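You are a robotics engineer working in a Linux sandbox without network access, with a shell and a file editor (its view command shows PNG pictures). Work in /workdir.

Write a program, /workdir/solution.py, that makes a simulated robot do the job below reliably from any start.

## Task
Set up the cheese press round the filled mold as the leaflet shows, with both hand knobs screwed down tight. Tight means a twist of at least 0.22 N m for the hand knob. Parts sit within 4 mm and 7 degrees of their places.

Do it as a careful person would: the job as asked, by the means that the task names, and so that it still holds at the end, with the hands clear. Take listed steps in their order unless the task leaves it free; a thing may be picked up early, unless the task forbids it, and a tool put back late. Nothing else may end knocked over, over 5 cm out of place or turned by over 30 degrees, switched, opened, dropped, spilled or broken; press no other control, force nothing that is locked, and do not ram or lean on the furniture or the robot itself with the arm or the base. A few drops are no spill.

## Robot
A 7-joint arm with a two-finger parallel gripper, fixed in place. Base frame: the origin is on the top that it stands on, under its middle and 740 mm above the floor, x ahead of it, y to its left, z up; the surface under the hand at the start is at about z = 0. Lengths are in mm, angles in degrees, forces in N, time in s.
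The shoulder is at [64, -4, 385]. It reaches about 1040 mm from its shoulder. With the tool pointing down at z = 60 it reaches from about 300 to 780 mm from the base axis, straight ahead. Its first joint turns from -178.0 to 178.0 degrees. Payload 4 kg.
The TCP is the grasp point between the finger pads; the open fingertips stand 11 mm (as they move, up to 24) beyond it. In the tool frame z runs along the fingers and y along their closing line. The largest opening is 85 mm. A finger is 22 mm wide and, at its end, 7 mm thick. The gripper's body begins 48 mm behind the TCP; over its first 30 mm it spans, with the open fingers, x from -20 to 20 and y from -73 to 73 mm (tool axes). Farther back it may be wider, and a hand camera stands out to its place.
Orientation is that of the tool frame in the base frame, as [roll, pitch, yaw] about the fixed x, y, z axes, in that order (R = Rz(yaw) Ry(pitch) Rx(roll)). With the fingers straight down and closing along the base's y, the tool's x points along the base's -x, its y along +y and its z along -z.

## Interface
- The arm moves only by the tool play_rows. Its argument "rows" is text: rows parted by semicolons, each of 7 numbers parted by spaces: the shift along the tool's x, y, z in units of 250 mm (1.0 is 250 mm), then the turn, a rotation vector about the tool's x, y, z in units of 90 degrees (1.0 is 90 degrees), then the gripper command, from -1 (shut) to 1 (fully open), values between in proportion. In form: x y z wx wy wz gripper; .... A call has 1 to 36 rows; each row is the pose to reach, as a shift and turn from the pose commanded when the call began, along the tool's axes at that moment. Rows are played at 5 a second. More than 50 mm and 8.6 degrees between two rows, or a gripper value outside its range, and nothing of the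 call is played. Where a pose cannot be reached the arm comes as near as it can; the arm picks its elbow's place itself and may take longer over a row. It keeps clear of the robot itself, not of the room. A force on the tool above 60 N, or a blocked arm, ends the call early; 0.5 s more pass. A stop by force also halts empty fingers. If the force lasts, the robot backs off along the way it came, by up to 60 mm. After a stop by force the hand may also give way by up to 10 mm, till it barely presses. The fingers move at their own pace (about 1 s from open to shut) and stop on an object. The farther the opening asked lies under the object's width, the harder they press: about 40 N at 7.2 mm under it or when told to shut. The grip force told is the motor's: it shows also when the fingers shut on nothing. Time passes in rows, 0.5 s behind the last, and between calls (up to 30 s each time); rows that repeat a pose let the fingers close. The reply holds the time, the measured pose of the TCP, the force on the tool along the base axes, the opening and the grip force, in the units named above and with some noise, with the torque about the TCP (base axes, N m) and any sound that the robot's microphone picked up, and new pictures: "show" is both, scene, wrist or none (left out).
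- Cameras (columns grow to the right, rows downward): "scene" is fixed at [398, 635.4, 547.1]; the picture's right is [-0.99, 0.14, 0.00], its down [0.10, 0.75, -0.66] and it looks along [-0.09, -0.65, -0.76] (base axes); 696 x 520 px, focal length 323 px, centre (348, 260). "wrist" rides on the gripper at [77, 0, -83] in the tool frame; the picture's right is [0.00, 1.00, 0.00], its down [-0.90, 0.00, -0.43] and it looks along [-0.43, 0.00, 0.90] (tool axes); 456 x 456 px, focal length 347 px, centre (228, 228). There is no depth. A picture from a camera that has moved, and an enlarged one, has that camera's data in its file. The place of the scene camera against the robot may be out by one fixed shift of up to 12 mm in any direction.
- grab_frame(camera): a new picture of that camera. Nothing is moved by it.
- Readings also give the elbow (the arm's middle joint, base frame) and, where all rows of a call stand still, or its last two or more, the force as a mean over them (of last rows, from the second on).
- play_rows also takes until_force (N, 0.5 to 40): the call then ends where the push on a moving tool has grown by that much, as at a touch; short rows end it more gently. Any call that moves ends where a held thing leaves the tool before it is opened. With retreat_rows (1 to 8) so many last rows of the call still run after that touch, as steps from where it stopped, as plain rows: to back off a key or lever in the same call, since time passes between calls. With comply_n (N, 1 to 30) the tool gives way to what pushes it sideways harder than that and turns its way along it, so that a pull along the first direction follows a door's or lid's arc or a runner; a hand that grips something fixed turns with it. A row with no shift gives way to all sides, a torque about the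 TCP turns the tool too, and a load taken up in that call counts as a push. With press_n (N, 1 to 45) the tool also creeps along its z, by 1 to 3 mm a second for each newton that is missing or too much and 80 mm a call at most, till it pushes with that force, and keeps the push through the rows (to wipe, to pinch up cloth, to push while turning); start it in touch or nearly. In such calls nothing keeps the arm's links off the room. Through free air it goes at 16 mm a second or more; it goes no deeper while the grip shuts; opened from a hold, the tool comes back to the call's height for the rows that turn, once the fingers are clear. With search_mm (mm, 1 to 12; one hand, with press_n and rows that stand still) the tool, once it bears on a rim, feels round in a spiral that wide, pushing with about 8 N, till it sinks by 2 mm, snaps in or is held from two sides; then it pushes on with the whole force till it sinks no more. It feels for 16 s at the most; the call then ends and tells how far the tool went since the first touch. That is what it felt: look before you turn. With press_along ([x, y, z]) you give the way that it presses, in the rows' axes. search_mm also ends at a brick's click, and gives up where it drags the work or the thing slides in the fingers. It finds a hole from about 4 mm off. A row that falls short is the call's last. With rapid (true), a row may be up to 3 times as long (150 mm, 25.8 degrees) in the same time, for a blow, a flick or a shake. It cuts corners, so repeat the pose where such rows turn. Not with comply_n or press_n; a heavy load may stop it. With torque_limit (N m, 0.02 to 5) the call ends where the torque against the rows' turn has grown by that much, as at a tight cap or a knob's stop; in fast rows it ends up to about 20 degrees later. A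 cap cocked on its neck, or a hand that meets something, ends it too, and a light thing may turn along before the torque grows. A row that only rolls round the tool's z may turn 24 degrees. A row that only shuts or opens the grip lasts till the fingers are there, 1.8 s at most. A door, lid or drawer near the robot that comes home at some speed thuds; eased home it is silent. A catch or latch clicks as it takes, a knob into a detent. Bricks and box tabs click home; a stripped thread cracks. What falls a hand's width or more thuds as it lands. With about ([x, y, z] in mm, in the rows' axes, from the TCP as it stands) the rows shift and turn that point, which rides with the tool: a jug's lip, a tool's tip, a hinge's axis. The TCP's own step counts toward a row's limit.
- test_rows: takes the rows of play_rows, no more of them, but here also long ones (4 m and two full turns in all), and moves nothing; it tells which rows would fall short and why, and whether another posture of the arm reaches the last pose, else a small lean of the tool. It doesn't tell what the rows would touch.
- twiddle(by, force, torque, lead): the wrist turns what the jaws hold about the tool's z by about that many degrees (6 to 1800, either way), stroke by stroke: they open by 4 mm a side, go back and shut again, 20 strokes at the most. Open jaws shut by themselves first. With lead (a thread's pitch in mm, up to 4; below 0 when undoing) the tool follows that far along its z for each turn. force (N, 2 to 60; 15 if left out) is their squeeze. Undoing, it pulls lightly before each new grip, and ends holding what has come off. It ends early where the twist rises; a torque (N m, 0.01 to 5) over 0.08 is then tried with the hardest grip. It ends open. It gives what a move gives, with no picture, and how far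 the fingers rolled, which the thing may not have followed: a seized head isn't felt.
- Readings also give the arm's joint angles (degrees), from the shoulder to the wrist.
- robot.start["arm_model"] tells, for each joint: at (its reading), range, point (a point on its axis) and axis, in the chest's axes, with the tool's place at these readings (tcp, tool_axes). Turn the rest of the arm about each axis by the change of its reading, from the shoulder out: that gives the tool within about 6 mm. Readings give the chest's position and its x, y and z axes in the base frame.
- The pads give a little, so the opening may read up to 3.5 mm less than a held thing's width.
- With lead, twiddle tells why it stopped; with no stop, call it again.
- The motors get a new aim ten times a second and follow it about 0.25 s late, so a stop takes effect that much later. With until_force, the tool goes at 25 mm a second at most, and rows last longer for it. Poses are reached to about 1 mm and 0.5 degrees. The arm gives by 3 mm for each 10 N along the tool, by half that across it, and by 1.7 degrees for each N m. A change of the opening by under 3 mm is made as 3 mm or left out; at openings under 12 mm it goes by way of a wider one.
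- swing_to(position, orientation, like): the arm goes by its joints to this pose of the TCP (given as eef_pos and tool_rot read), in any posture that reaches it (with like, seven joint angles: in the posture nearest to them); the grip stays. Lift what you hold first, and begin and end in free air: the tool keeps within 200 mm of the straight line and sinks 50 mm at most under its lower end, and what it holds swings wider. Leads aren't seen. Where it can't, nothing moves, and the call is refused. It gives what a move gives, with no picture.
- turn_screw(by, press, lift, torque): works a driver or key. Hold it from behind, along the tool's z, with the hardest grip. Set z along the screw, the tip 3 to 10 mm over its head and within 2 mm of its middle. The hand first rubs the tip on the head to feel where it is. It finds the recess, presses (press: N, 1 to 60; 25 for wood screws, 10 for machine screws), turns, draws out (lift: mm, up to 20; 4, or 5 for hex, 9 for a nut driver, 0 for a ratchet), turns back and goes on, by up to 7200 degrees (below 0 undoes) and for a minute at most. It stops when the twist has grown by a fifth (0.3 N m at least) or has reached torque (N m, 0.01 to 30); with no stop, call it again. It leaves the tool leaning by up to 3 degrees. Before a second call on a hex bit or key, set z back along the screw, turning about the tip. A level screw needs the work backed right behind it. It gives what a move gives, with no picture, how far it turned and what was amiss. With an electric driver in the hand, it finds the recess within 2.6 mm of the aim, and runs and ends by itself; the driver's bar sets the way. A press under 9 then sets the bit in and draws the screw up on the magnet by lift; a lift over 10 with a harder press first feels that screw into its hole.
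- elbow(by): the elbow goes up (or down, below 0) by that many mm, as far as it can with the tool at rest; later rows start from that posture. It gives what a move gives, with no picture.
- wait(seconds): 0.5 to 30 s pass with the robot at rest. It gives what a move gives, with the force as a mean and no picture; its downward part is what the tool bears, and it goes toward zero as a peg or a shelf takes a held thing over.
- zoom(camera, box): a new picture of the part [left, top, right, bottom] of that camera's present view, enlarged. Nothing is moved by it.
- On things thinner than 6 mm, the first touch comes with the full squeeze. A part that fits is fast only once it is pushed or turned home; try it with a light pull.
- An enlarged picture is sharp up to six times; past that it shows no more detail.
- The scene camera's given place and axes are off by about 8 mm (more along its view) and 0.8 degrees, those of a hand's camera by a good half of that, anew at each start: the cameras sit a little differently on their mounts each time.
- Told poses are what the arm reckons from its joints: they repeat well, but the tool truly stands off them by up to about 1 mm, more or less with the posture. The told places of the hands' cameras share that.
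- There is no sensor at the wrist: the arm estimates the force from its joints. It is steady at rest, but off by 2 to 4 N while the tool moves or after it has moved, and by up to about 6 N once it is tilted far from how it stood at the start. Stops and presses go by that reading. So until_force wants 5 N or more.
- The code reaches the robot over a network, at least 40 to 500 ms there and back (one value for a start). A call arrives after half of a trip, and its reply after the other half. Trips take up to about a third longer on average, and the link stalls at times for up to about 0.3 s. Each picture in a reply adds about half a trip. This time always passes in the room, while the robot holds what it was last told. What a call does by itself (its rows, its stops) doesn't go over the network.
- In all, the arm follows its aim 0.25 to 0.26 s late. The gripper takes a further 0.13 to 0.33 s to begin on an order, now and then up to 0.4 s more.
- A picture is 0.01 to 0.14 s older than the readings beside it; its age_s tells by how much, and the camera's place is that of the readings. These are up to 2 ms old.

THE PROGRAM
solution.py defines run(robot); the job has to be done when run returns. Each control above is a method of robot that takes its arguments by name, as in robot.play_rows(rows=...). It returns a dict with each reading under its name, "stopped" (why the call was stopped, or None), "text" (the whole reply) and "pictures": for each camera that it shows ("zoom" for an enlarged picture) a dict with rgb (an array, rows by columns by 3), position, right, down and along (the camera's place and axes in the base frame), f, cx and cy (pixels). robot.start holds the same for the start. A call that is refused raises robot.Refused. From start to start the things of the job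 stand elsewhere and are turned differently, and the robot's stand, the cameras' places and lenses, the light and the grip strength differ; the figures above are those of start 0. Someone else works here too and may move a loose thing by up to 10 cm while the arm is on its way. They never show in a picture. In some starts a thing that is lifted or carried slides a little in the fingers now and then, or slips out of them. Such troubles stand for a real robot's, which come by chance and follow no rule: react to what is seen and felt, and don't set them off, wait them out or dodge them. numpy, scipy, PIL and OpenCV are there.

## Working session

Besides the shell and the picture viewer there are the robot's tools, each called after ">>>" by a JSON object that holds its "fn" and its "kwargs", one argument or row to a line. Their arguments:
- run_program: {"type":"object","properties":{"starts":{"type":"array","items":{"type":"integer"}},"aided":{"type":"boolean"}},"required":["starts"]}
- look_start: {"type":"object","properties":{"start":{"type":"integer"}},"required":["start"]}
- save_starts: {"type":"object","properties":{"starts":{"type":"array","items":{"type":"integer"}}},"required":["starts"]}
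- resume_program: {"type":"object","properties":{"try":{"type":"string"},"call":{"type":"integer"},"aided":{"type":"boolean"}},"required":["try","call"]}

Start 0 reads:
time: 0.0
eef_pos: [384.9, 345.0, 339.8]
tool_rot: [-180.0, 0.0, 180.0]
contact_force: [0.0, 0.0, 0.0]
ft_torque: [0.0, 0.0, 0.0]
gripper_width: 85.1
finger_force: 0.1
joint angles: [41.2, 25.9, -8.1, 85.7, 3.8, 68.7, 130.1]
elbow: [201.1, 117.0, 764.0]
chest position: [0.3, 0.1, 384.8]
chest axes: [[1.0, 0.0, 0.0], [0.0, 1.0, 0.0], [0.0, 0.0, 1.0]]
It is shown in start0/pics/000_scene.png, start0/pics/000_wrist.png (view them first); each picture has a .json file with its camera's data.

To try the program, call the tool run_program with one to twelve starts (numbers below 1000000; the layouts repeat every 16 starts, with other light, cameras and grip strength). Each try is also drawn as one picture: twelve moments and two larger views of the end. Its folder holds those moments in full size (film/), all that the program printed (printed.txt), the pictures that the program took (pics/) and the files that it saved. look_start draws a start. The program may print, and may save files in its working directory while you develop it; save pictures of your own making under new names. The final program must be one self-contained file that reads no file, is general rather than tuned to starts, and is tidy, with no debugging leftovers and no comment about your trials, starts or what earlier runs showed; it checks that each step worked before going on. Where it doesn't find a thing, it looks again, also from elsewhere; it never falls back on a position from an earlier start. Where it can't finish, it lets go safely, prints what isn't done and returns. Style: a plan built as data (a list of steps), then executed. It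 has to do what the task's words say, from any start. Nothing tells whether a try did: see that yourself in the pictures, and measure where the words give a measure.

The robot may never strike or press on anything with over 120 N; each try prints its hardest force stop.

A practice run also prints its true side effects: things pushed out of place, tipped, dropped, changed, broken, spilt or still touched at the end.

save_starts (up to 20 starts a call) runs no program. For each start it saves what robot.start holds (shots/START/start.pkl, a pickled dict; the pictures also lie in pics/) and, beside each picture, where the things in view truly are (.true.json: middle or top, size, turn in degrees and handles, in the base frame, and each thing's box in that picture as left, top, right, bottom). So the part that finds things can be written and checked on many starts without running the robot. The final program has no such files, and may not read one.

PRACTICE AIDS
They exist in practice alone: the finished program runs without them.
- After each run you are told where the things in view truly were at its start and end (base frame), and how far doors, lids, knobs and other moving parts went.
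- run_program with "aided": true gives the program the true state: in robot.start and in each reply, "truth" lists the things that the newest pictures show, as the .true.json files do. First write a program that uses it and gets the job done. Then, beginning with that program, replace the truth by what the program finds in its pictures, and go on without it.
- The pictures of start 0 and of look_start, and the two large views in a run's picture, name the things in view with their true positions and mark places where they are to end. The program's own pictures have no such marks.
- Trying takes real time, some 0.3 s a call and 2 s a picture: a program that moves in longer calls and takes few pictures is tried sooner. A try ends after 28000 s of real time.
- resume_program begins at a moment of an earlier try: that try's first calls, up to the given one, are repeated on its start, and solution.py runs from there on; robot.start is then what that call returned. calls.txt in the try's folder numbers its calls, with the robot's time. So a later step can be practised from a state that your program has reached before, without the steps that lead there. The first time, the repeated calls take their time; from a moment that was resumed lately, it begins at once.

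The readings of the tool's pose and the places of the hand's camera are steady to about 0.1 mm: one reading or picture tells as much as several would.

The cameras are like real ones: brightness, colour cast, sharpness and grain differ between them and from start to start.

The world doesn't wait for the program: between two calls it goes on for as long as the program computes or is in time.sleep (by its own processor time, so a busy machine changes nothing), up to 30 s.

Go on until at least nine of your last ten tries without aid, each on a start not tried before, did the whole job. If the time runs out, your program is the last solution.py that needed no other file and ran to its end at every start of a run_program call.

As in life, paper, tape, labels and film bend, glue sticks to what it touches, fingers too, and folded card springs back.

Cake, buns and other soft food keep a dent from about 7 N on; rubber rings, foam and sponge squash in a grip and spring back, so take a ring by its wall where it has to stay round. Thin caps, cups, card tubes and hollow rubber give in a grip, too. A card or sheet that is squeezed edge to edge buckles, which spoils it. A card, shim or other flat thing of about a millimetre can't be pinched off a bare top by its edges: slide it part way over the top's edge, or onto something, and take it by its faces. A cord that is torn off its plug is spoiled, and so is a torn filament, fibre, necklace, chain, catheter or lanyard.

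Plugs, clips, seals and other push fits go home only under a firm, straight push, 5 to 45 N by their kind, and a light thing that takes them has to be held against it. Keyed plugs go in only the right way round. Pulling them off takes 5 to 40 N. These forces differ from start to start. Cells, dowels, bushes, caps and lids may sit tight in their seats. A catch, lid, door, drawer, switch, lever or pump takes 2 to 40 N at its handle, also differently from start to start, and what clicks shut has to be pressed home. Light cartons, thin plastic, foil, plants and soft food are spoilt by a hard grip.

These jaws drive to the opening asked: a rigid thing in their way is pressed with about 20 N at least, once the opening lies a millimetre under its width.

```bash
cd /workdir; ls -laR . | head -50; cat start0/pics/*.json; nproc; free -g; python3 -c "import numpy, scipy, cv2, PIL; print(numpy.__version__, scipy.__version__, cv2.__version__, PIL.__version__)"
```

```text
.:
total 16
drwxr-xr-x  4 agent agent 4096 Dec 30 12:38 .
drwxr-xr-x 22 root  root  4096 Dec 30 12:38 ..
drwxr-xr-x  2 agent agent 4096 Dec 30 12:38 pics
drwxr-xr-x  3 agent agent 4096 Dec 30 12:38 start0

./pics:
total 8
drwxr-xr-x 2 agent agent 4096 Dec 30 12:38 .
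drwxr-xr-x 4 agent agent 4096 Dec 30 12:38 ..

./start0:
total 12
drwxr-xr-x 3 agent agent 4096 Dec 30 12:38 .
drwxr-xr-x 4 agent agent 4096 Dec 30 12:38 ..
drwxr-xr-x 2 agent agent 4096 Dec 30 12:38 pics

./start0/pics:
total 880
drwxr-xr-x 2 agent agent   4096 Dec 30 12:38 .
drwxr-xr-x 3 agent agent   4096 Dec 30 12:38 ..
-rw-r--r-- 1 agent agent    193 Jan  1  1970 000_scene.json
-rw-r--r-- 1 agent agent 571816 Jan  1  1970 000_scene.png
-rw-r--r-- 1 agent agent    191 Jan  1  1970 000_wrist.json
-rw-r--r-- 1 agent agent 309850 Jan  1  1970 000_wrist.png
{"position": [398.0, 635.4, 547.1], "right": [-0.9907, 0.1357, 0.0], "down": [0.1026, 0.7486, -0.655], "along": [-0.0889, -0.649, -0.7556], "f": 322.7, "cx": 348.0, "cy": 260.0, "age_s": 0.083}{"position": [307.3, 345.1, 423.0], "right": [-0.0011, 1.0, 0.0002], "down": [0.9031, 0.001, 0.4295], "along": [0.4295, 0.0007, -0.9031], "f": 346.6, "cx": 228.0, "cy": 228.0, "age_s": 0.044}2
               total        used        free      shared  buff/cache   available
Mem:               3           0           3           0           0           3
Swap:              0           0           0
2.3.5 1.16.1 4.12.0 12.3.0
```

View /workdir/start0/pics/000_scene.png

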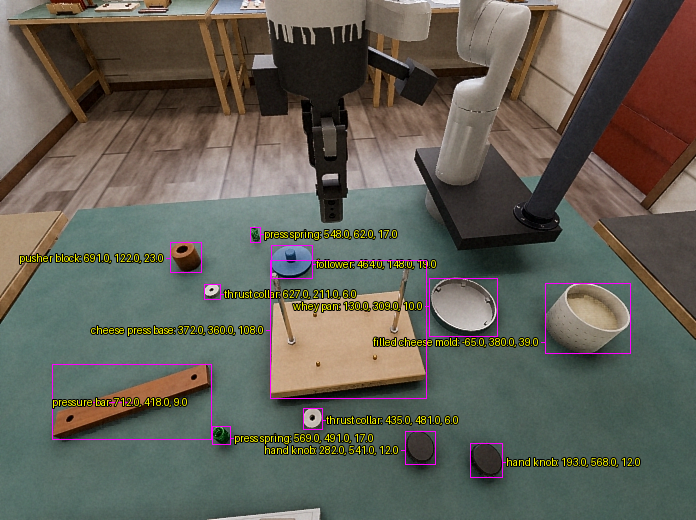

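View /workdir/start0/pics/000_wrist.png

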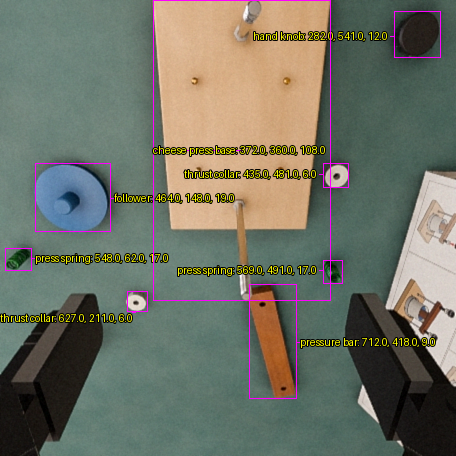

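>>> {"fn": "save_starts", "kwargs": {
  "starts": [0,1,2,3,4,5,6,7,8,9,10,11,12,13,14,15]
}}

```text
shots/0: start.pkl, pics/000_scene.true.json, pics/000_wrist.true.json
shots/1: start.pkl, pics/000_scene.true.json, pics/000_wrist.true.json
shots/2: start.pkl, pics/000_scene.true.json, pics/000_wrist.true.json
shots/3: start.pkl, pics/000_scene.true.json, pics/000_wrist.true.json
shots/4: start.pkl, pics/000_scene.true.json, pics/000_wrist.true.json
shots/5: start.pkl, pics/000_scene.true.json, pics/000_wrist.true.json
shots/6: start.pkl, pics/000_scene.true.json, pics/000_wrist.true.json
shots/7: start.pkl, pics/000_scene.true.json, pics/000_wrist.true.json
shots/8: start.pkl, pics/000_scene.true.json, pics/000_wrist.true.json
shots/9: start.pkl, pics/000_scene.true.json, pics/000_wrist.true.json
shots/10: start.pkl, pics/000_scene.true.json, pics/000_wrist.true.json
shots/11: start.pkl, pics/000_scene.true.json, pics/000_wrist.true.json
shots/12: start.pkl, pics/000_scene.true.json, pics/000_wrist.true.json
shots/13: start.pkl, pics/000_scene.true.json, pics/000_wrist.true.json
shots/14: start.pkl, pics/000_scene.true.json, pics/000_wrist.true.json
shots/15: start.pkl, pics/000_scene.true.json, pics/000_wrist.true.json
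```

```bash
cd /workdir; ls -R shots | head -30; ls pics | head; cat shots/0/pics/*scene.true.json 2>/dev/null || find . -name "*.true.json" | head
```

```text
shots:
0
1
10
11
12
13
14
15
2
3
4
5
6
7
8
9

shots/0:
pics
start.pkl

shots/0/pics:
000_scene.json
000_scene.png
000_scene.true.json
000_wrist.json
000_wrist.png
000_wrist.true.json

{"time_s": 0.0, "things": [{"name": "whey pan", "centre": [130.0, 309.0, 10.0], "size": [125.0, 125.0, 20.0], "yaw": 7.0, "tilt": 0, "foot_top_z": [0.0, 20.0], "box": [429, 278, 497, 336]}, {"name": "filled cheese mold", "centre": [-65.0, 380.0, 39.0], "size": [101.0, 101.0, 78.0], "yaw": -105.0, "tilt": 0, "foot_top_z": [0.0, 78.0], "box": [545, 283, 630, 353]}, {"name": "follower", "centre": [464.0, 148.0, 19.0], "size": [90.0, 90.0, 38.0], "yaw": 159.0, "tilt": 0, "foot_top_z": [0.0, 38.0], "box": [271, 245, 312, 278]}, {"name": "pusher block", "centre": [691.0, 122.0, 23.0], "size": [49.0, 49.0, 46.0], "yaw": -43.0, "tilt": 0, "foot_top_z": [0.0, 46.0], "box": [170, 242, 201, 272]}, {"name": "pressure bar", "centre": [712.0, 418.0, 9.0], "size": [220.0, 36.0, 18.0], "yaw": -166.0, "tilt": 0, "foot_top_z": [0.0, 18.0], "box": [52, 364, 211, 439]}, {"name": "press spring", "centre": [569.0, 491.0, 17.0], "size": [18.0, 17.0, 34.0], "yaw": 154.0, "tilt": 0, "foot_top_z": [0.0, 34.0], "box": [212, 426, 230, 444]}, {"name": "thrust collar", "centre": [435.0, 481.0, 6.0], "size": [28.0, 28.0, 11.0], "yaw": -13.0, "tilt": 0, "foot_top_z": [0.0, 11.0], "box": [303, 408, 322, 429]}, {"name": "press spring", "centre": [548.0, 62.0, 17.0], "size": [18.0, 17.0, 34.0], "yaw": -52.0, "tilt": 0, "foot_top_z": [0.0, 34.0], "box": [250, 227, 260, 242]}, {"name": "thrust collar", "centre": [627.0, 211.0, 6.0], "size": [28.0, 28.0, 11.0], "yaw":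 -150.0, "tilt": 0, "foot_top_z": [0.0, 11.0], "box": [204, 284, 220, 299]}, {"name": "hand knob", "centre": [193.0, 568.0, 12.0], "size": [41.0, 41.0, 23.0], "yaw": -84.0, "tilt": 0, "foot_top_z": [0.0, 23.0], "box": [470, 443, 502, 477]}, {"name": "hand knob", "centre": [282.0, 541.0, 12.0], "size": [41.0, 41.0, 23.0], "yaw": 31.0, "tilt": 0, "foot_top_z": [0.0, 23.0], "box": [405, 431, 435, 464]}, {"name": "cheese press base", "centre": [372.0, 360.0, 108.0], "size": [250.0, 170.0, 217.0], "yaw": 0.0, "tilt": 0, "foot_top_z": [0.0, 217.0], "box": [270, 260, 426, 398]}]}
```

```bash
cd /workdir; python3 -c "
import pickle, json, numpy as np
from PIL import Image
s=pickle.load(open('shots/0/start.pkl','rb'))
for k,v in s.items():
    if k=='pictures':
        for c,p in v.items(): print(c,{a:(b if a!='rgb' else b.shape) for a,b in p.items()})
    else: print(k,v)
for g in range(4):
    im=Image.new('RGB',(696*2,520*2))
    for i in range(4):
        im.paste(Image.open(f'shots/{g*4+i}/pics/000_scene.png'),((i%2)*696,(i//2)*520))
    im.save(f'/tmp/m{g}.png')
for i in range(16):
    s=pickle.load(open(f'shots/{i}/start.pkl','rb'))
    print(i,s['eef_pos'],s['tool_rot'],s['pictures']['scene']['position'],s['pictures']['scene']['f'],s['pictures']['wrist']['f'], s.get('chest_position'))
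    for t in json.load(open(f'shots/{i}/pics/000_scene.true.json'))['things']:
        print('    ',t['name'],t['centre'],t['size'],t['yaw'],t['tilt'],t['foot_top_z'])
"
```

```text
stopped None
text time: 0.0
eef_pos: [384.9, 345.0, 339.8]
tool_rot: [-180.0, 0.0, 180.0]
contact_force: [0.0, 0.0, 0.0]
ft_torque: [0.0, 0.0, 0.0]
gripper_width: 85.1
finger_force: 0.1
joint angles: [41.2, 25.9, -8.1, 85.7, 3.8, 68.7, 130.1]
elbow: [201.1, 117.0, 764.0]
chest position: [0.3, 0.1, 384.8]
chest axes: [[1.0, 0.0, 0.0], [0.0, 1.0, 0.0], [0.0, 0.0, 1.0]]
time 0.0
eef_pos [384.9, 345.0, 339.8]
tool_rot [-180.0, 0.0, 180.0]
contact_force [0.0, 0.0, 0.0]
ft_torque [0.0, 0.0, 0.0]
gripper_width 85.1
finger_force 0.1
joint angles [41.2, 25.9, -8.1, 85.7, 3.8, 68.7, 130.1]
elbow [201.1, 117.0, 764.0]
chest position [0.3, 0.1, 384.8]
chest axes [[1.0, 0.0, 0.0], [0.0, 1.0, 0.0], [0.0, 0.0, 1.0]]
scene {'position': array([398. , 635.4, 547.1]), 'right': array([-0.9907,  0.1357,  0.    ]), 'down': array([ 0.1026,  0.7486, -0.655 ]), 'along': array([-0.0889, -0.649 , -0.7556]), 'f': 322.7, 'cx': 348.0, 'cy': 260.0, 'age_s': 0.083, 'rgb': (520, 696, 3)}
wrist {'position': array([307.3, 345.1, 423. ]), 'right': array([-1.1e-03,  1.0e+00,  2.0e-04]), 'down': array([0.9031, 0.001 , 0.4295]), 'along': array([ 4.295e-01,  7.000e-04, -9.031e-01]), 'f': 346.6, 'cx': 228.0, 'cy': 228.0, 'age_s': 0.044, 'rgb': (456, 456, 3)}
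arm_model {'at': [41.21, 25.91, -8.13, 85.72, 3.8, 68.67, 130.09], 'range': [[-175.0, 175.0], [-126.0, 126.0], [-175.0, 175.0], [2.0, 145.0], [-175.0, 175.0], [-117.0, 117.0], [-175.0, 175.0]], 'point': [[60.0, 0.0, -128.3], [63.5, -4.0, 0.0], [136.9, 51.7, 189.3], [201.3, 116.5, 378.9], [321.5, 269.2, 303.4], [384.9, 344.8, 264.8], [384.7, 344.9, 97.3]], 'axis': [[0.0, 0.0, 1.0], [-0.6588, 0.7523, 0.0], [-0.3288, -0.2879, -0.8994], [-0.7479, 0.661, 0.0618], [-0.5997, -0.7126, 0.3642], [-0.7651, 0.6439, 0.0], [0.0003, 0.0004, 1.0]], 'slides': [False, False, False, False, False, False, False], 'tcp': [384.7, 344.8, -44.7], 'tool_axes': [[-1.0, -0.0001, 0.0003], [-0.0001, 1.0, -0.0004], [-0.0003, -0.0004, -1.0]]}
0 [384.9, 345.0, 339.8] [-180.0, 0.0, 180.0] [398.  635.4 547.1] 322.7 346.6 None
     whey pan [130.0, 309.0, 10.0] [125.0, 125.0, 20.0] 7.0 0 [0.0, 20.0]
     filled cheese mold [-65.0, 380.0, 39.0] [101.0, 101.0, 78.0] -105.0 0 [0.0, 78.0]
     follower [464.0, 148.0, 19.0] [90.0, 90.0, 38.0] 159.0 0 [0.0, 38.0]
     pusher block [691.0, 122.0, 23.0] [49.0, 49.0, 46.0] -43.0 0 [0.0, 46.0]
     pressure bar [712.0, 418.0, 9.0] [220.0, 36.0, 18.0] -166.0 0 [0.0, 18.0]
     press spring [569.0, 491.0, 17.0] [18.0, 17.0, 34.0] 154.0 0 [0.0, 34.0]
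     thrust collar [435.0, 481.0, 6.0] [28.0, 28.0, 11.0] -13.0 0 [0.0, 11.0]
     press spring [548.0, 62.0, 17.0] [18.0, 17.0, 34.0] -52.0 0 [0.0, 34.0]
     thrust collar [627.0, 211.0, 6.0] [28.0, 28.0, 11.0] -150.0 0 [0.0, 11.0]
     hand knob [193.0, 568.0, 12.0] [41.0, 41.0, 23.0] -84.0 0 [0.0, 23.0]
     hand knob [282.0, 541.0, 12.0] [41.0, 41.0, 23.0] 31.0 0 [0.0, 23.0]
     cheese press base [372.0, 360.0, 108.0] [250.0, 170.0, 217.0] 0.0 0 [0.0, 217.0]
1 [389.0, 385.3, 340.9] [-180.0, 0.0, -180.0] [ 60.6 646.5 704.5] 316.3 346.6 None
     whey pan [169.0, 586.0, 10.0] [125.0, 125.0, 20.0] -99.0 0 [0.0, 20.0]
     filled cheese mold [538.0, 499.0, 39.0] [101.0, 101.0, 78.0] 25.0 0 [0.0, 78.0]
     follower [138.0, 293.0, 19.0] [90.0, 90.0, 38.0] -116.0 0 [0.0, 38.0]
     pusher block [298.0, 47.0, 23.0] [49.0, 49.0, 46.0] -134.0 0 [0.0, 46.0]
     pressure bar [475.0, 172.0, 9.0] [220.0, 36.0, 18.0] 76.0 0 [0.0, 18.0]
     press spring [208.0, 483.0, 17.0] [18.0, 17.0, 34.0] -178.0 0 [0.0, 34.0]
     thrust collar [411.0, -72.0, 6.0] [28.0, 28.0, 11.0] -4.0 0 [0.0, 11.0]
     press spring [504.0, 312.0, 17.0] [18.0, 17.0, 34.0] 142.0 0 [0.0, 34.0]
     thrust collar [353.0, 172.0, 6.0] [28.0, 28.0, 11.0] 82.0 0 [0.0, 11.0]
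     hand knob [388.0, 621.0, 12.0] [41.0, 41.0, 23.0] -1.0 0 [0.0, 23.0]
     hand knob [304.0, 740.0, 12.0] [41.0, 41.0, 23.0] -78.0 0 [0.0, 23.0]
     cheese press base [360.0, 428.0, 108.0] [250.0, 170.0, 217.0] -90.0 0 [0.0, 217.0]
2 [353.9, 364.5, 290.2] [-179.9, 0.0, 179.9] [ 401.3 -481.4  551.4] 266.0 346.6 None
     whey pan [91.0, 406.0, 10.0] [125.0, 125.0, 20.0] -51.0 0 [0.0, 20.0]
     filled cheese mold [225.0, 623.0, 39.0] [101.0, 101.0, 78.0] -47.0 0 [0.0, 78.0]
     follower [359.0, -80.0, 19.0] [90.0, 90.0, 38.0] -28.0 0 [0.0, 38.0]
     pusher block [259.0, 40.0, 23.0] [49.0, 49.0, 46.0] 81.0 0 [0.0, 46.0]
     pressure bar [418.0, 304.0, 9.0] [220.0, 36.0, 18.0] 120.0 0 [0.0, 18.0]
     press spring [175.0, 86.0, 17.0] [18.0, 17.0, 34.0] 138.0 0 [0.0, 34.0]
     thrust collar [549.0, -33.0, 6.0] [28.0, 28.0, 11.0] -136.0 0 [0.0, 11.0]
     press spring [528.0, 118.0, 17.0] [18.0, 17.0, 34.0] 19.0 0 [0.0, 34.0]
     thrust collar [697.0, 56.0, 6.0] [28.0, 28.0, 11.0] -96.0 0 [0.0, 11.0]
     hand knob [276.0, 453.0, 12.0] [41.0, 41.0, 23.0] -119.0 0 [0.0, 23.0]
     hand knob [68.0, 599.0, 12.0] [41.0, 41.0, 23.0] -154.0 0 [0.0, 23.0]
     cheese press base [305.0, 204.0, 108.0] [250.0, 170.0, 217.0] -45.0 0 [0.0, 217.0]
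     cheese press leaflet [731.0, 227.0, 133.0] [420.0, 193.0, 265.0] -44.0 0 [0.0, 265.0]
3 [428.0, 249.5, 278.3] [180.0, 0.0, -179.9] [ 220.7 -485.2  547.2] 271.5 346.6 None
     whey pan [229.0, 255.0, 10.0] [125.0, 125.0, 20.0] -103.0 0 [0.0, 20.0]
     filled cheese mold [490.0, 306.0, 39.0] [101.0, 101.0, 78.0] 81.0 0 [0.0, 78.0]
     follower [103.0, -254.0, 19.0] [90.0, 90.0, 38.0] -109.0 0 [0.0, 38.0]
     pusher block [295.0, -182.0, 23.0] [49.0, 49.0, 46.0] 127.0 0 [0.0, 46.0]
     pressure bar [422.0, -319.0, 9.0] [220.0, 36.0, 18.0] 65.0 0 [0.0, 18.0]
     press spring [492.0, -61.0, 17.0] [18.0, 17.0, 34.0] -133.0 0 [0.0, 34.0]
     thrust collar [219.0, -232.0, 6.0] [28.0, 28.0, 11.0] 130.0 0 [0.0, 11.0]
     press spring [554.0, -165.0, 17.0] [18.0, 17.0, 34.0] 99.0 0 [0.0, 34.0]
     thrust collar [276.0, -275.0, 6.0] [28.0, 28.0, 11.0] -34.0 0 [0.0, 11.0]
     hand knob [353.0, 304.0, 12.0] [41.0, 41.0, 23.0] -120.0 0 [0.0, 23.0]
     hand knob [296.0, 417.0, 12.0] [41.0, 41.0, 23.0] 84.0 0 [0.0, 23.0]
     cheese press base [360.0, 28.0, 108.0] [250.0, 170.0, 217.0] -90.0 0 [0.0, 217.0]
4 [534.5, -9.0, 262.8] [-180.0, 0.1, 179.9] [ 227.3 -640.7  705. ] 266.2 346.6 None
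     whey pan [370.0, 146.0, 10.0] [125.0, 125.0, 20.0] 123.0 0 [0.0, 20.0]
     filled cheese mold [631.0, 149.0, 39.0] [101.0, 101.0, 78.0] -176.0 0 [0.0, 78.0]
     follower [428.0, -190.0, 19.0] [90.0, 90.0, 38.0] -95.0 0 [0.0, 38.0]
     pusher block [563.0, -247.0, 23.0] [49.0, 49.0, 46.0] 54.0 0 [0.0, 46.0]
     pressure bar [775.0, -227.0, 9.0] [220.0, 36.0, 18.0] -135.0 0 [0.0, 18.0]
     press spring [893.0, -271.0, 17.0] [18.0, 17.0, 34.0] -103.0 0 [0.0, 34.0]
     thrust collar [511.0, -291.0, 6.0] [28.0, 28.0, 11.0] -38.0 0 [0.0, 11.0]
     press spring [720.0, -86.0, 17.0] [18.0, 17.0, 34.0] 91.0 0 [0.0, 34.0]
     thrust collar [648.0, -127.0, 6.0] [28.0, 28.0, 11.0] 163.0 0 [0.0, 11.0]
     hand knob [311.0, 272.0, 12.0] [41.0, 41.0, 23.0] 97.0 0 [0.0, 23.0]
     hand knob [151.0, 273.0, 12.0] [41.0, 41.0, 23.0] 98.0 0 [0.0, 23.0]
     cheese press base [518.0, -8.0, 108.0] [250.0, 170.0, 217.0] -45.0 0 [0.0, 217.0]
5 [515.5, -171.2, 350.2] [180.0, 0.0, -179.9] [ 397.  -633.4  549.3] 336.3 346.6 None
     whey pan [214.0, 275.0, 10.0] [125.0, 125.0, 20.0] -61.0 0 [0.0, 20.0]
     filled cheese mold [583.0, 56.0, 39.0] [101.0, 101.0, 78.0] 25.0 0 [0.0, 78.0]
     follower [167.0, -230.0, 19.0] [90.0, 90.0, 38.0] 151.0 0 [0.0, 38.0]
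     pusher block [331.0, -197.0, 23.0] [49.0, 49.0, 46.0] 64.0 0 [0.0, 46.0]
     pressure bar [470.0, -304.0, 9.0] [220.0, 36.0, 18.0] -91.0 0 [0.0, 18.0]
     press spring [401.0, -177.0, 17.0] [18.0, 17.0, 34.0] -105.0 0 [0.0, 34.0]
     thrust collar [396.0, -281.0, 6.0] [28.0, 28.0, 11.0] 156.0 0 [0.0, 11.0]
     press spring [329.0, -270.0, 17.0] [18.0, 17.0, 34.0] -121.0 0 [0.0, 34.0]
     thrust collar [529.0, -87.0, 6.0] [28.0, 28.0, 11.0] 42.0 0 [0.0, 11.0]
     hand knob [351.0, 434.0, 12.0] [41.0, 41.0, 23.0] 168.0 0 [0.0, 23.0]
     hand knob [440.0, 407.0, 12.0] [41.0, 41.0, 23.0] -150.0 0 [0.0, 23.0]
     cheese press leaflet [684.0, -272.0, 133.0] [420.0, 193.0, 265.0] -90.0 0 [0.0, 265.0]
     cheese press base [360.0, 28.0, 108.0] [250.0, 170.0, 217.0] -90.0 0 [0.0, 217.0]
6 [559.9, 17.8, 333.1] [-180.0, 0.1, 179.9] [ 219.6 -630.7  552.4] 353.3 346.6 None
     whey pan [332.0, 558.0, 10.0] [125.0, 125.0, 20.0] -105.0 0 [0.0, 20.0]
     filled cheese mold [444.0, 731.0, 39.0] [101.0, 101.0, 78.0] -115.0 0 [0.0, 78.0]
     follower [304.0, 124.0, 19.0] [90.0, 90.0, 38.0] 101.0 0 [0.0, 38.0]
     pusher block [216.0, -28.0, 23.0] [49.0, 49.0, 46.0] -17.0 0 [0.0, 46.0]
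     pressure bar [395.0, 6.0, 9.0] [220.0, 36.0, 18.0] -164.0 0 [0.0, 18.0]
     press spring [409.0, 142.0, 17.0] [18.0, 17.0, 34.0] 45.0 0 [0.0, 34.0]
     thrust collar [233.0, 339.0, 6.0] [28.0, 28.0, 11.0] -36.0 0 [0.0, 11.0]
     press spring [463.0, 108.0, 17.0] [18.0, 17.0, 34.0] -13.0 0 [0.0, 34.0]
     thrust collar [314.0, -133.0, 6.0] [28.0, 28.0, 11.0] -98.0 0 [0.0, 11.0]
     hand knob [495.0, 461.0, 12.0] [41.0, 41.0, 23.0] 85.0 0 [0.0, 23.0]
     hand knob [297.0, 695.0, 12.0] [41.0, 41.0, 23.0] -135.0 0 [0.0, 23.0]
     cheese press leaflet [674.0, -19.0, 133.0] [420.0, 193.0, 265.0] -88.0 0 [0.0, 265.0]
7 [434.0, 290.5, 320.4] [180.0, -0.1, -180.0] [ 399.5 -482.4  550. ] 316.9 346.6 None
     whey pan [127.0, 385.0, 10.0] [125.0, 125.0, 20.0] -143.0 0 [0.0, 20.0]
     filled cheese mold [338.0, 446.0, 39.0] [101.0, 101.0, 78.0] -137.0 0 [0.0, 78.0]
     follower [368.0, -225.0, 19.0] [90.0, 90.0, 38.0] 175.0 0 [0.0, 38.0]
     pusher block [714.0, -204.0, 23.0] [49.0, 49.0, 46.0] -123.0 0 [0.0, 46.0]
     pressure bar [684.0, -20.0, 9.0] [220.0, 36.0, 18.0] 177.0 0 [0.0, 18.0]
     press spring [563.0, 231.0, 17.0] [18.0, 17.0, 34.0] -145.0 0 [0.0, 34.0]
     thrust collar [567.0, -95.0, 6.0] [28.0, 28.0, 11.0] -136.0 0 [0.0, 11.0]
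     press spring [561.0, 26.0, 17.0] [18.0, 17.0, 34.0] -62.0 0 [0.0, 34.0]
     thrust collar [780.0, -125.0, 6.0] [28.0, 28.0, 11.0] -78.0 0 [0.0, 11.0]
     hand knob [346.0, 295.0, 12.0] [41.0, 41.0, 23.0] -130.0 0 [0.0, 23.0]
     hand knob [459.0, 305.0, 12.0] [41.0, 41.0, 23.0] -151.0 0 [0.0, 23.0]
     cheese press base [412.0, 98.0, 108.0] [250.0, 170.0, 217.0] -45.0 0 [0.0, 217.0]
8 [432.9, 373.8, 287.7] [180.0, 0.0, 180.0] [ 58.  491.6 704.8] 287.0 346.6 None
     whey pan [169.0, 229.0, 10.0] [125.0, 125.0, 20.0] 118.0 0 [0.0, 20.0]
     filled cheese mold [447.0, 294.0, 39.0] [101.0, 101.0, 78.0] 76.0 0 [0.0, 78.0]
     follower [547.0, -123.0, 19.0] [90.0, 90.0, 38.0] -174.0 0 [0.0, 38.0]
     pusher block [532.0, 116.0, 23.0] [49.0, 49.0, 46.0] 58.0 0 [0.0, 46.0]
     pressure bar [715.0, -78.0, 9.0] [220.0, 36.0, 18.0] 110.0 0 [0.0, 18.0]
     press spring [409.0, -155.0, 17.0] [18.0, 17.0, 34.0] 98.0 0 [0.0, 34.0]
     thrust collar [382.0, -265.0, 6.0] [28.0, 28.0, 11.0] -131.0 0 [0.0, 11.0]
     press spring [278.0, -70.0, 17.0] [18.0, 17.0, 34.0] 162.0 0 [0.0, 34.0]
     thrust collar [486.0, -327.0, 6.0] [28.0, 28.0, 11.0] -104.0 0 [0.0, 11.0]
     hand knob [59.0, 310.0, 12.0] [41.0, 41.0, 23.0] 37.0 0 [0.0, 23.0]
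     hand knob [244.0, 378.0, 12.0] [41.0, 41.0, 23.0] 35.0 0 [0.0, 23.0]
     cheese press base [376.0, 62.0, 108.0] [250.0, 170.0, 217.0] -45.0 0 [0.0, 217.0]
9 [499.2, 157.3, 309.9] [-180.0, 0.0, 180.0] [220.2 634.9 547.4] 254.8 346.6 None
     whey pan [166.0, 364.0, 10.0] [125.0, 125.0, 20.0] -22.0 0 [0.0, 20.0]
     filled cheese mold [351.0, 519.0, 39.0] [101.0, 101.0, 78.0] 164.0 0 [0.0, 78.0]
     follower [360.0, -128.0, 19.0] [90.0, 90.0, 38.0] -164.0 0 [0.0, 38.0]
     pusher block [220.0, 14.0, 23.0] [49.0, 49.0, 46.0] -14.0 0 [0.0, 46.0]
     pressure bar [699.0, -53.0, 9.0] [220.0, 36.0, 18.0] 153.0 0 [0.0, 18.0]
     press spring [499.0, -81.0, 17.0] [18.0, 17.0, 34.0] -98.0 0 [0.0, 34.0]
     thrust collar [565.0, 147.0, 6.0] [28.0, 28.0, 11.0] -27.0 0 [0.0, 11.0]
     press spring [491.0, 279.0, 17.0] [18.0, 17.0, 34.0] 175.0 0 [0.0, 34.0]
     thrust collar [592.0, -151.0, 6.0] [28.0, 28.0, 11.0] 123.0 0 [0.0, 11.0]
     hand knob [-65.0, 401.0, 12.0] [41.0, 41.0, 23.0] -49.0 0 [0.0, 23.0]
     hand knob [437.0, 309.0, 12.0] [41.0, 41.0, 23.0] 130.0 0 [0.0, 23.0]
     cheese press base [341.0, 168.0, 108.0] [250.0, 170.0, 217.0] -45.0 0 [0.0, 217.0]
     cheese press leaflet [765.0, 205.0, 133.0] [420.0, 193.0, 265.0] -46.0 0 [0.0, 265.0]
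10 [523.5, -146.7, 257.0] [-180.0, 0.1, -179.9] [ 221.9 -639.5  544.2] 233.2 346.6 None
     whey pan [172.0, -306.0, 10.0] [125.0, 125.0, 20.0] 14.0 0 [0.0, 20.0]
     filled cheese mold [576.0, -181.0, 39.0] [101.0, 101.0, 78.0] 167.0 0 [0.0, 78.0]
     follower [197.0, -473.0, 19.0] [90.0, 90.0, 38.0] -13.0 0 [0.0, 38.0]
     pusher block [167.0, -661.0, 23.0] [49.0, 49.0, 46.0] 10.0 0 [0.0, 46.0]
     pressure bar [407.0, -607.0, 9.0] [220.0, 36.0, 18.0] -53.0 0 [0.0, 18.0]
     press spring [420.0, -421.0, 17.0] [18.0, 17.0, 34.0] 133.0 0 [0.0, 34.0]
     thrust collar [310.0, -429.0, 6.0] [28.0, 28.0, 11.0] -91.0 0 [0.0, 11.0]
     press spring [431.0, -463.0, 17.0] [18.0, 17.0, 34.0] -158.0 0 [0.0, 34.0]
     thrust collar [290.0, -513.0, 6.0] [28.0, 28.0, 11.0] -60.0 0 [0.0, 11.0]
     hand knob [311.0, -53.0, 12.0] [41.0, 41.0, 23.0] 19.0 0 [0.0, 23.0]
     hand knob [315.0, 181.0, 12.0] [41.0, 41.0, 23.0] 47.0 0 [0.0, 23.0]
     cheese press base [360.0, -222.0, 108.0] [250.0, 170.0, 217.0] -90.0 0 [0.0, 217.0]
     cheese press leaflet [656.0, -512.0, 133.0] [420.0, 193.0, 265.0] -95.0 0 [0.0, 265.0]
11 [487.1, -241.8, 349.0] [-180.0, 0.0, 180.0] [218.6 628.8 716.6] 281.5 346.6 None
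     whey pan [766.0, -122.0, 10.0] [125.0, 125.0, 20.0] -155.0 0 [0.0, 20.0]
     filled cheese mold [563.0, -478.0, 39.0] [101.0, 101.0, 78.0] -146.0 0 [0.0, 78.0]
     follower [305.0, -29.0, 19.0] [90.0, 90.0, 38.0] -179.0 0 [0.0, 38.0]
     pusher block [538.0, -84.0, 23.0] [49.0, 49.0, 46.0] 53.0 0 [0.0, 46.0]
     pressure bar [296.0, -404.0, 9.0] [220.0, 36.0, 18.0] 179.0 0 [0.0, 18.0]
     press spring [480.0, -145.0, 17.0] [18.0, 17.0, 34.0] 113.0 0 [0.0, 34.0]
     thrust collar [138.0, -321.0, 6.0] [28.0, 28.0, 11.0] -130.0 0 [0.0, 11.0]
     press spring [144.0, -420.0, 17.0] [18.0, 17.0, 34.0] 116.0 0 [0.0, 34.0]
     thrust collar [278.0, -121.0, 6.0] [28.0, 28.0, 11.0] 150.0 0 [0.0, 11.0]
     hand knob [926.0, -280.0, 12.0] [41.0, 41.0, 23.0] -154.0 0 [0.0, 23.0]
     hand knob [806.0, -449.0, 12.0] [41.0, 41.0, 23.0] -42.0 0 [0.0, 23.0]
     cheese press base [528.0, -260.0, 108.0] [250.0, 170.0, 217.0] 180.0 0 [0.0, 217.0]
12 [534.8, -193.2, 287.7] [-179.9, 0.1, -179.8] [394.4 488.3 545.6] 242.1 346.6 None
     whey pan [55.0, 340.0, 10.0] [125.0, 125.0, 20.0] -78.0 0 [0.0, 20.0]
     filled cheese mold [315.0, 444.0, 39.0] [101.0, 101.0, 78.0] -34.0 0 [0.0, 78.0]
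     follower [508.0, 83.0, 19.0] [90.0, 90.0, 38.0] 106.0 0 [0.0, 38.0]
     pusher block [393.0, -8.0, 23.0] [49.0, 49.0, 46.0] -149.0 0 [0.0, 46.0]
     pressure bar [681.0, -95.0, 9.0] [220.0, 36.0, 18.0] 153.0 0 [0.0, 18.0]
     press spring [666.0, 47.0, 17.0] [18.0, 17.0, 34.0] 68.0 0 [0.0, 34.0]
     thrust collar [502.0, -49.0, 6.0] [28.0, 28.0, 11.0] -120.0 0 [0.0, 11.0]
     press spring [581.0, 181.0, 17.0] [18.0, 17.0, 34.0] 42.0 0 [0.0, 34.0]
     thrust collar [347.0, -169.0, 6.0] [28.0, 28.0, 11.0] 130.0 0 [0.0, 11.0]
     hand knob [-43.0, 456.0, 12.0] [41.0, 41.0, 23.0] 77.0 0 [0.0, 23.0]
     hand knob [160.0, 528.0, 12.0] [41.0, 41.0, 23.0] 139.0 0 [0.0, 23.0]
13 [494.8, 136.6, 336.7] [180.0, 0.0, -180.0] [223.4 634.  708.6] 289.2 346.6 None
     whey pan [504.0, 423.0, 10.0] [125.0, 125.0, 20.0] -149.0 0 [0.0, 20.0]
     filled cheese mold [735.0, 126.0, 39.0] [101.0, 101.0, 78.0] -60.0 0 [0.0, 78.0]
     follower [305.0, 167.0, 19.0] [90.0, 90.0, 38.0] -130.0 0 [0.0, 38.0]
     pusher block [168.0, -32.0, 23.0] [49.0, 49.0, 46.0] 128.0 0 [0.0, 46.0]
     pressure bar [383.0, -135.0, 9.0] [220.0, 36.0, 18.0] 61.0 0 [0.0, 18.0]
     press spring [168.0, 201.0, 17.0] [18.0, 17.0, 34.0] -167.0 0 [0.0, 34.0]
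     thrust collar [303.0, -52.0, 6.0] [28.0, 28.0, 11.0] 179.0 0 [0.0, 11.0]
     press spring [598.0, 40.0, 17.0] [18.0, 17.0, 34.0] -168.0 0 [0.0, 34.0]
     thrust collar [532.0, -42.0, 6.0] [28.0, 28.0, 11.0] -130.0 0 [0.0, 11.0]
     hand knob [912.0, 445.0, 12.0] [41.0, 41.0, 23.0] -135.0 0 [0.0, 23.0]
     hand knob [699.0, 334.0, 12.0] [41.0, 41.0, 23.0] -5.0 0 [0.0, 23.0]
     cheese press base [557.0, 190.0, 108.0] [250.0, 170.0, 217.0] -135.0 0 [0.0, 217.0]
14 [172.2, 388.6, 297.3] [-180.0, 0.0, 180.0] [398.7 495.4 702.1] 341.0 346.6 None
     whey pan [227.0, 532.0, 10.0] [125.0, 125.0, 20.0] 52.0 0 [0.0, 20.0]
     filled cheese mold [396.0, 507.0, 39.0] [101.0, 101.0, 78.0] 13.0 0 [0.0, 78.0]
     follower [470.0, 91.0, 19.0] [90.0, 90.0, 38.0] -122.0 0 [0.0, 38.0]
     pusher block [731.0, 239.0, 23.0] [49.0, 49.0, 46.0] -135.0 0 [0.0, 46.0]
     pressure bar [621.0, 442.0, 9.0] [220.0, 36.0, 18.0] -178.0 0 [0.0, 18.0]
     press spring [578.0, 310.0, 17.0] [18.0, 17.0, 34.0] -21.0 0 [0.0, 34.0]
     thrust collar [659.0, 98.0, 6.0] [28.0, 28.0, 11.0] 92.0 0 [0.0, 11.0]
     press spring [841.0, 264.0, 17.0] [18.0, 17.0, 34.0] 172.0 0 [0.0, 34.0]
     thrust collar [687.0, 49.0, 6.0] [28.0, 28.0, 11.0] 75.0 0 [0.0, 11.0]
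     hand knob [22.0, 234.0, 12.0] [41.0, 41.0, 23.0] -151.0 0 [0.0, 23.0]
     hand knob [60.0, 380.0, 12.0] [41.0, 41.0, 23.0] 55.0 0 [0.0, 23.0]
     cheese press base [422.0, 310.0, 108.0] [250.0, 170.0, 217.0] 0.0 0 [0.0, 217.0]
15 [421.3, 195.2, 319.6] [-180.0, 0.0, -180.0] [215.2 637.4 546.1] 278.1 346.6 None
     whey pan [52.0, 295.0, 10.0] [125.0, 125.0, 20.0] -26.0 0 [0.0, 20.0]
     filled cheese mold [190.0, 576.0, 39.0] [101.0, 101.0, 78.0] -53.0 0 [0.0, 78.0]
     follower [356.0, -32.0, 19.0] [90.0, 90.0, 38.0] 46.0 0 [0.0, 38.0]
     pusher block [172.0, 8.0, 23.0] [49.0, 49.0, 46.0] 56.0 0 [0.0, 46.0]
     pressure bar [402.0, -181.0, 9.0] [220.0, 36.0, 18.0] 19.0 0 [0.0, 18.0]
     press spring [439.0, 42.0, 17.0] [18.0, 17.0, 34.0] 6.0 0 [0.0, 34.0]
     thrust collar [417.0, 279.0, 6.0] [28.0, 28.0, 11.0] 123.0 0 [0.0, 11.0]
     press spring [625.0, 36.0, 17.0] [18.0, 17.0, 34.0] 28.0 0 [0.0, 34.0]
     thrust collar [514.0, 136.0, 6.0] [28.0, 28.0, 11.0] -64.0 0 [0.0, 11.0]
     hand knob [119.0, 499.0, 12.0] [41.0, 41.0, 23.0] 135.0 0 [0.0, 23.0]
     hand knob [150.0, 382.0, 12.0] [41.0, 41.0, 23.0] -91.0 0 [0.0, 23.0]
     cheese press base [305.0, 204.0, 108.0] [250.0, 170.0, 217.0] -45.0 0 [0.0, 217.0]
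     cheese press leaflet [743.0, 227.0, 133.0] [420.0, 193.0, 265.0] -46.0 0 [0.0, 265.0]
```

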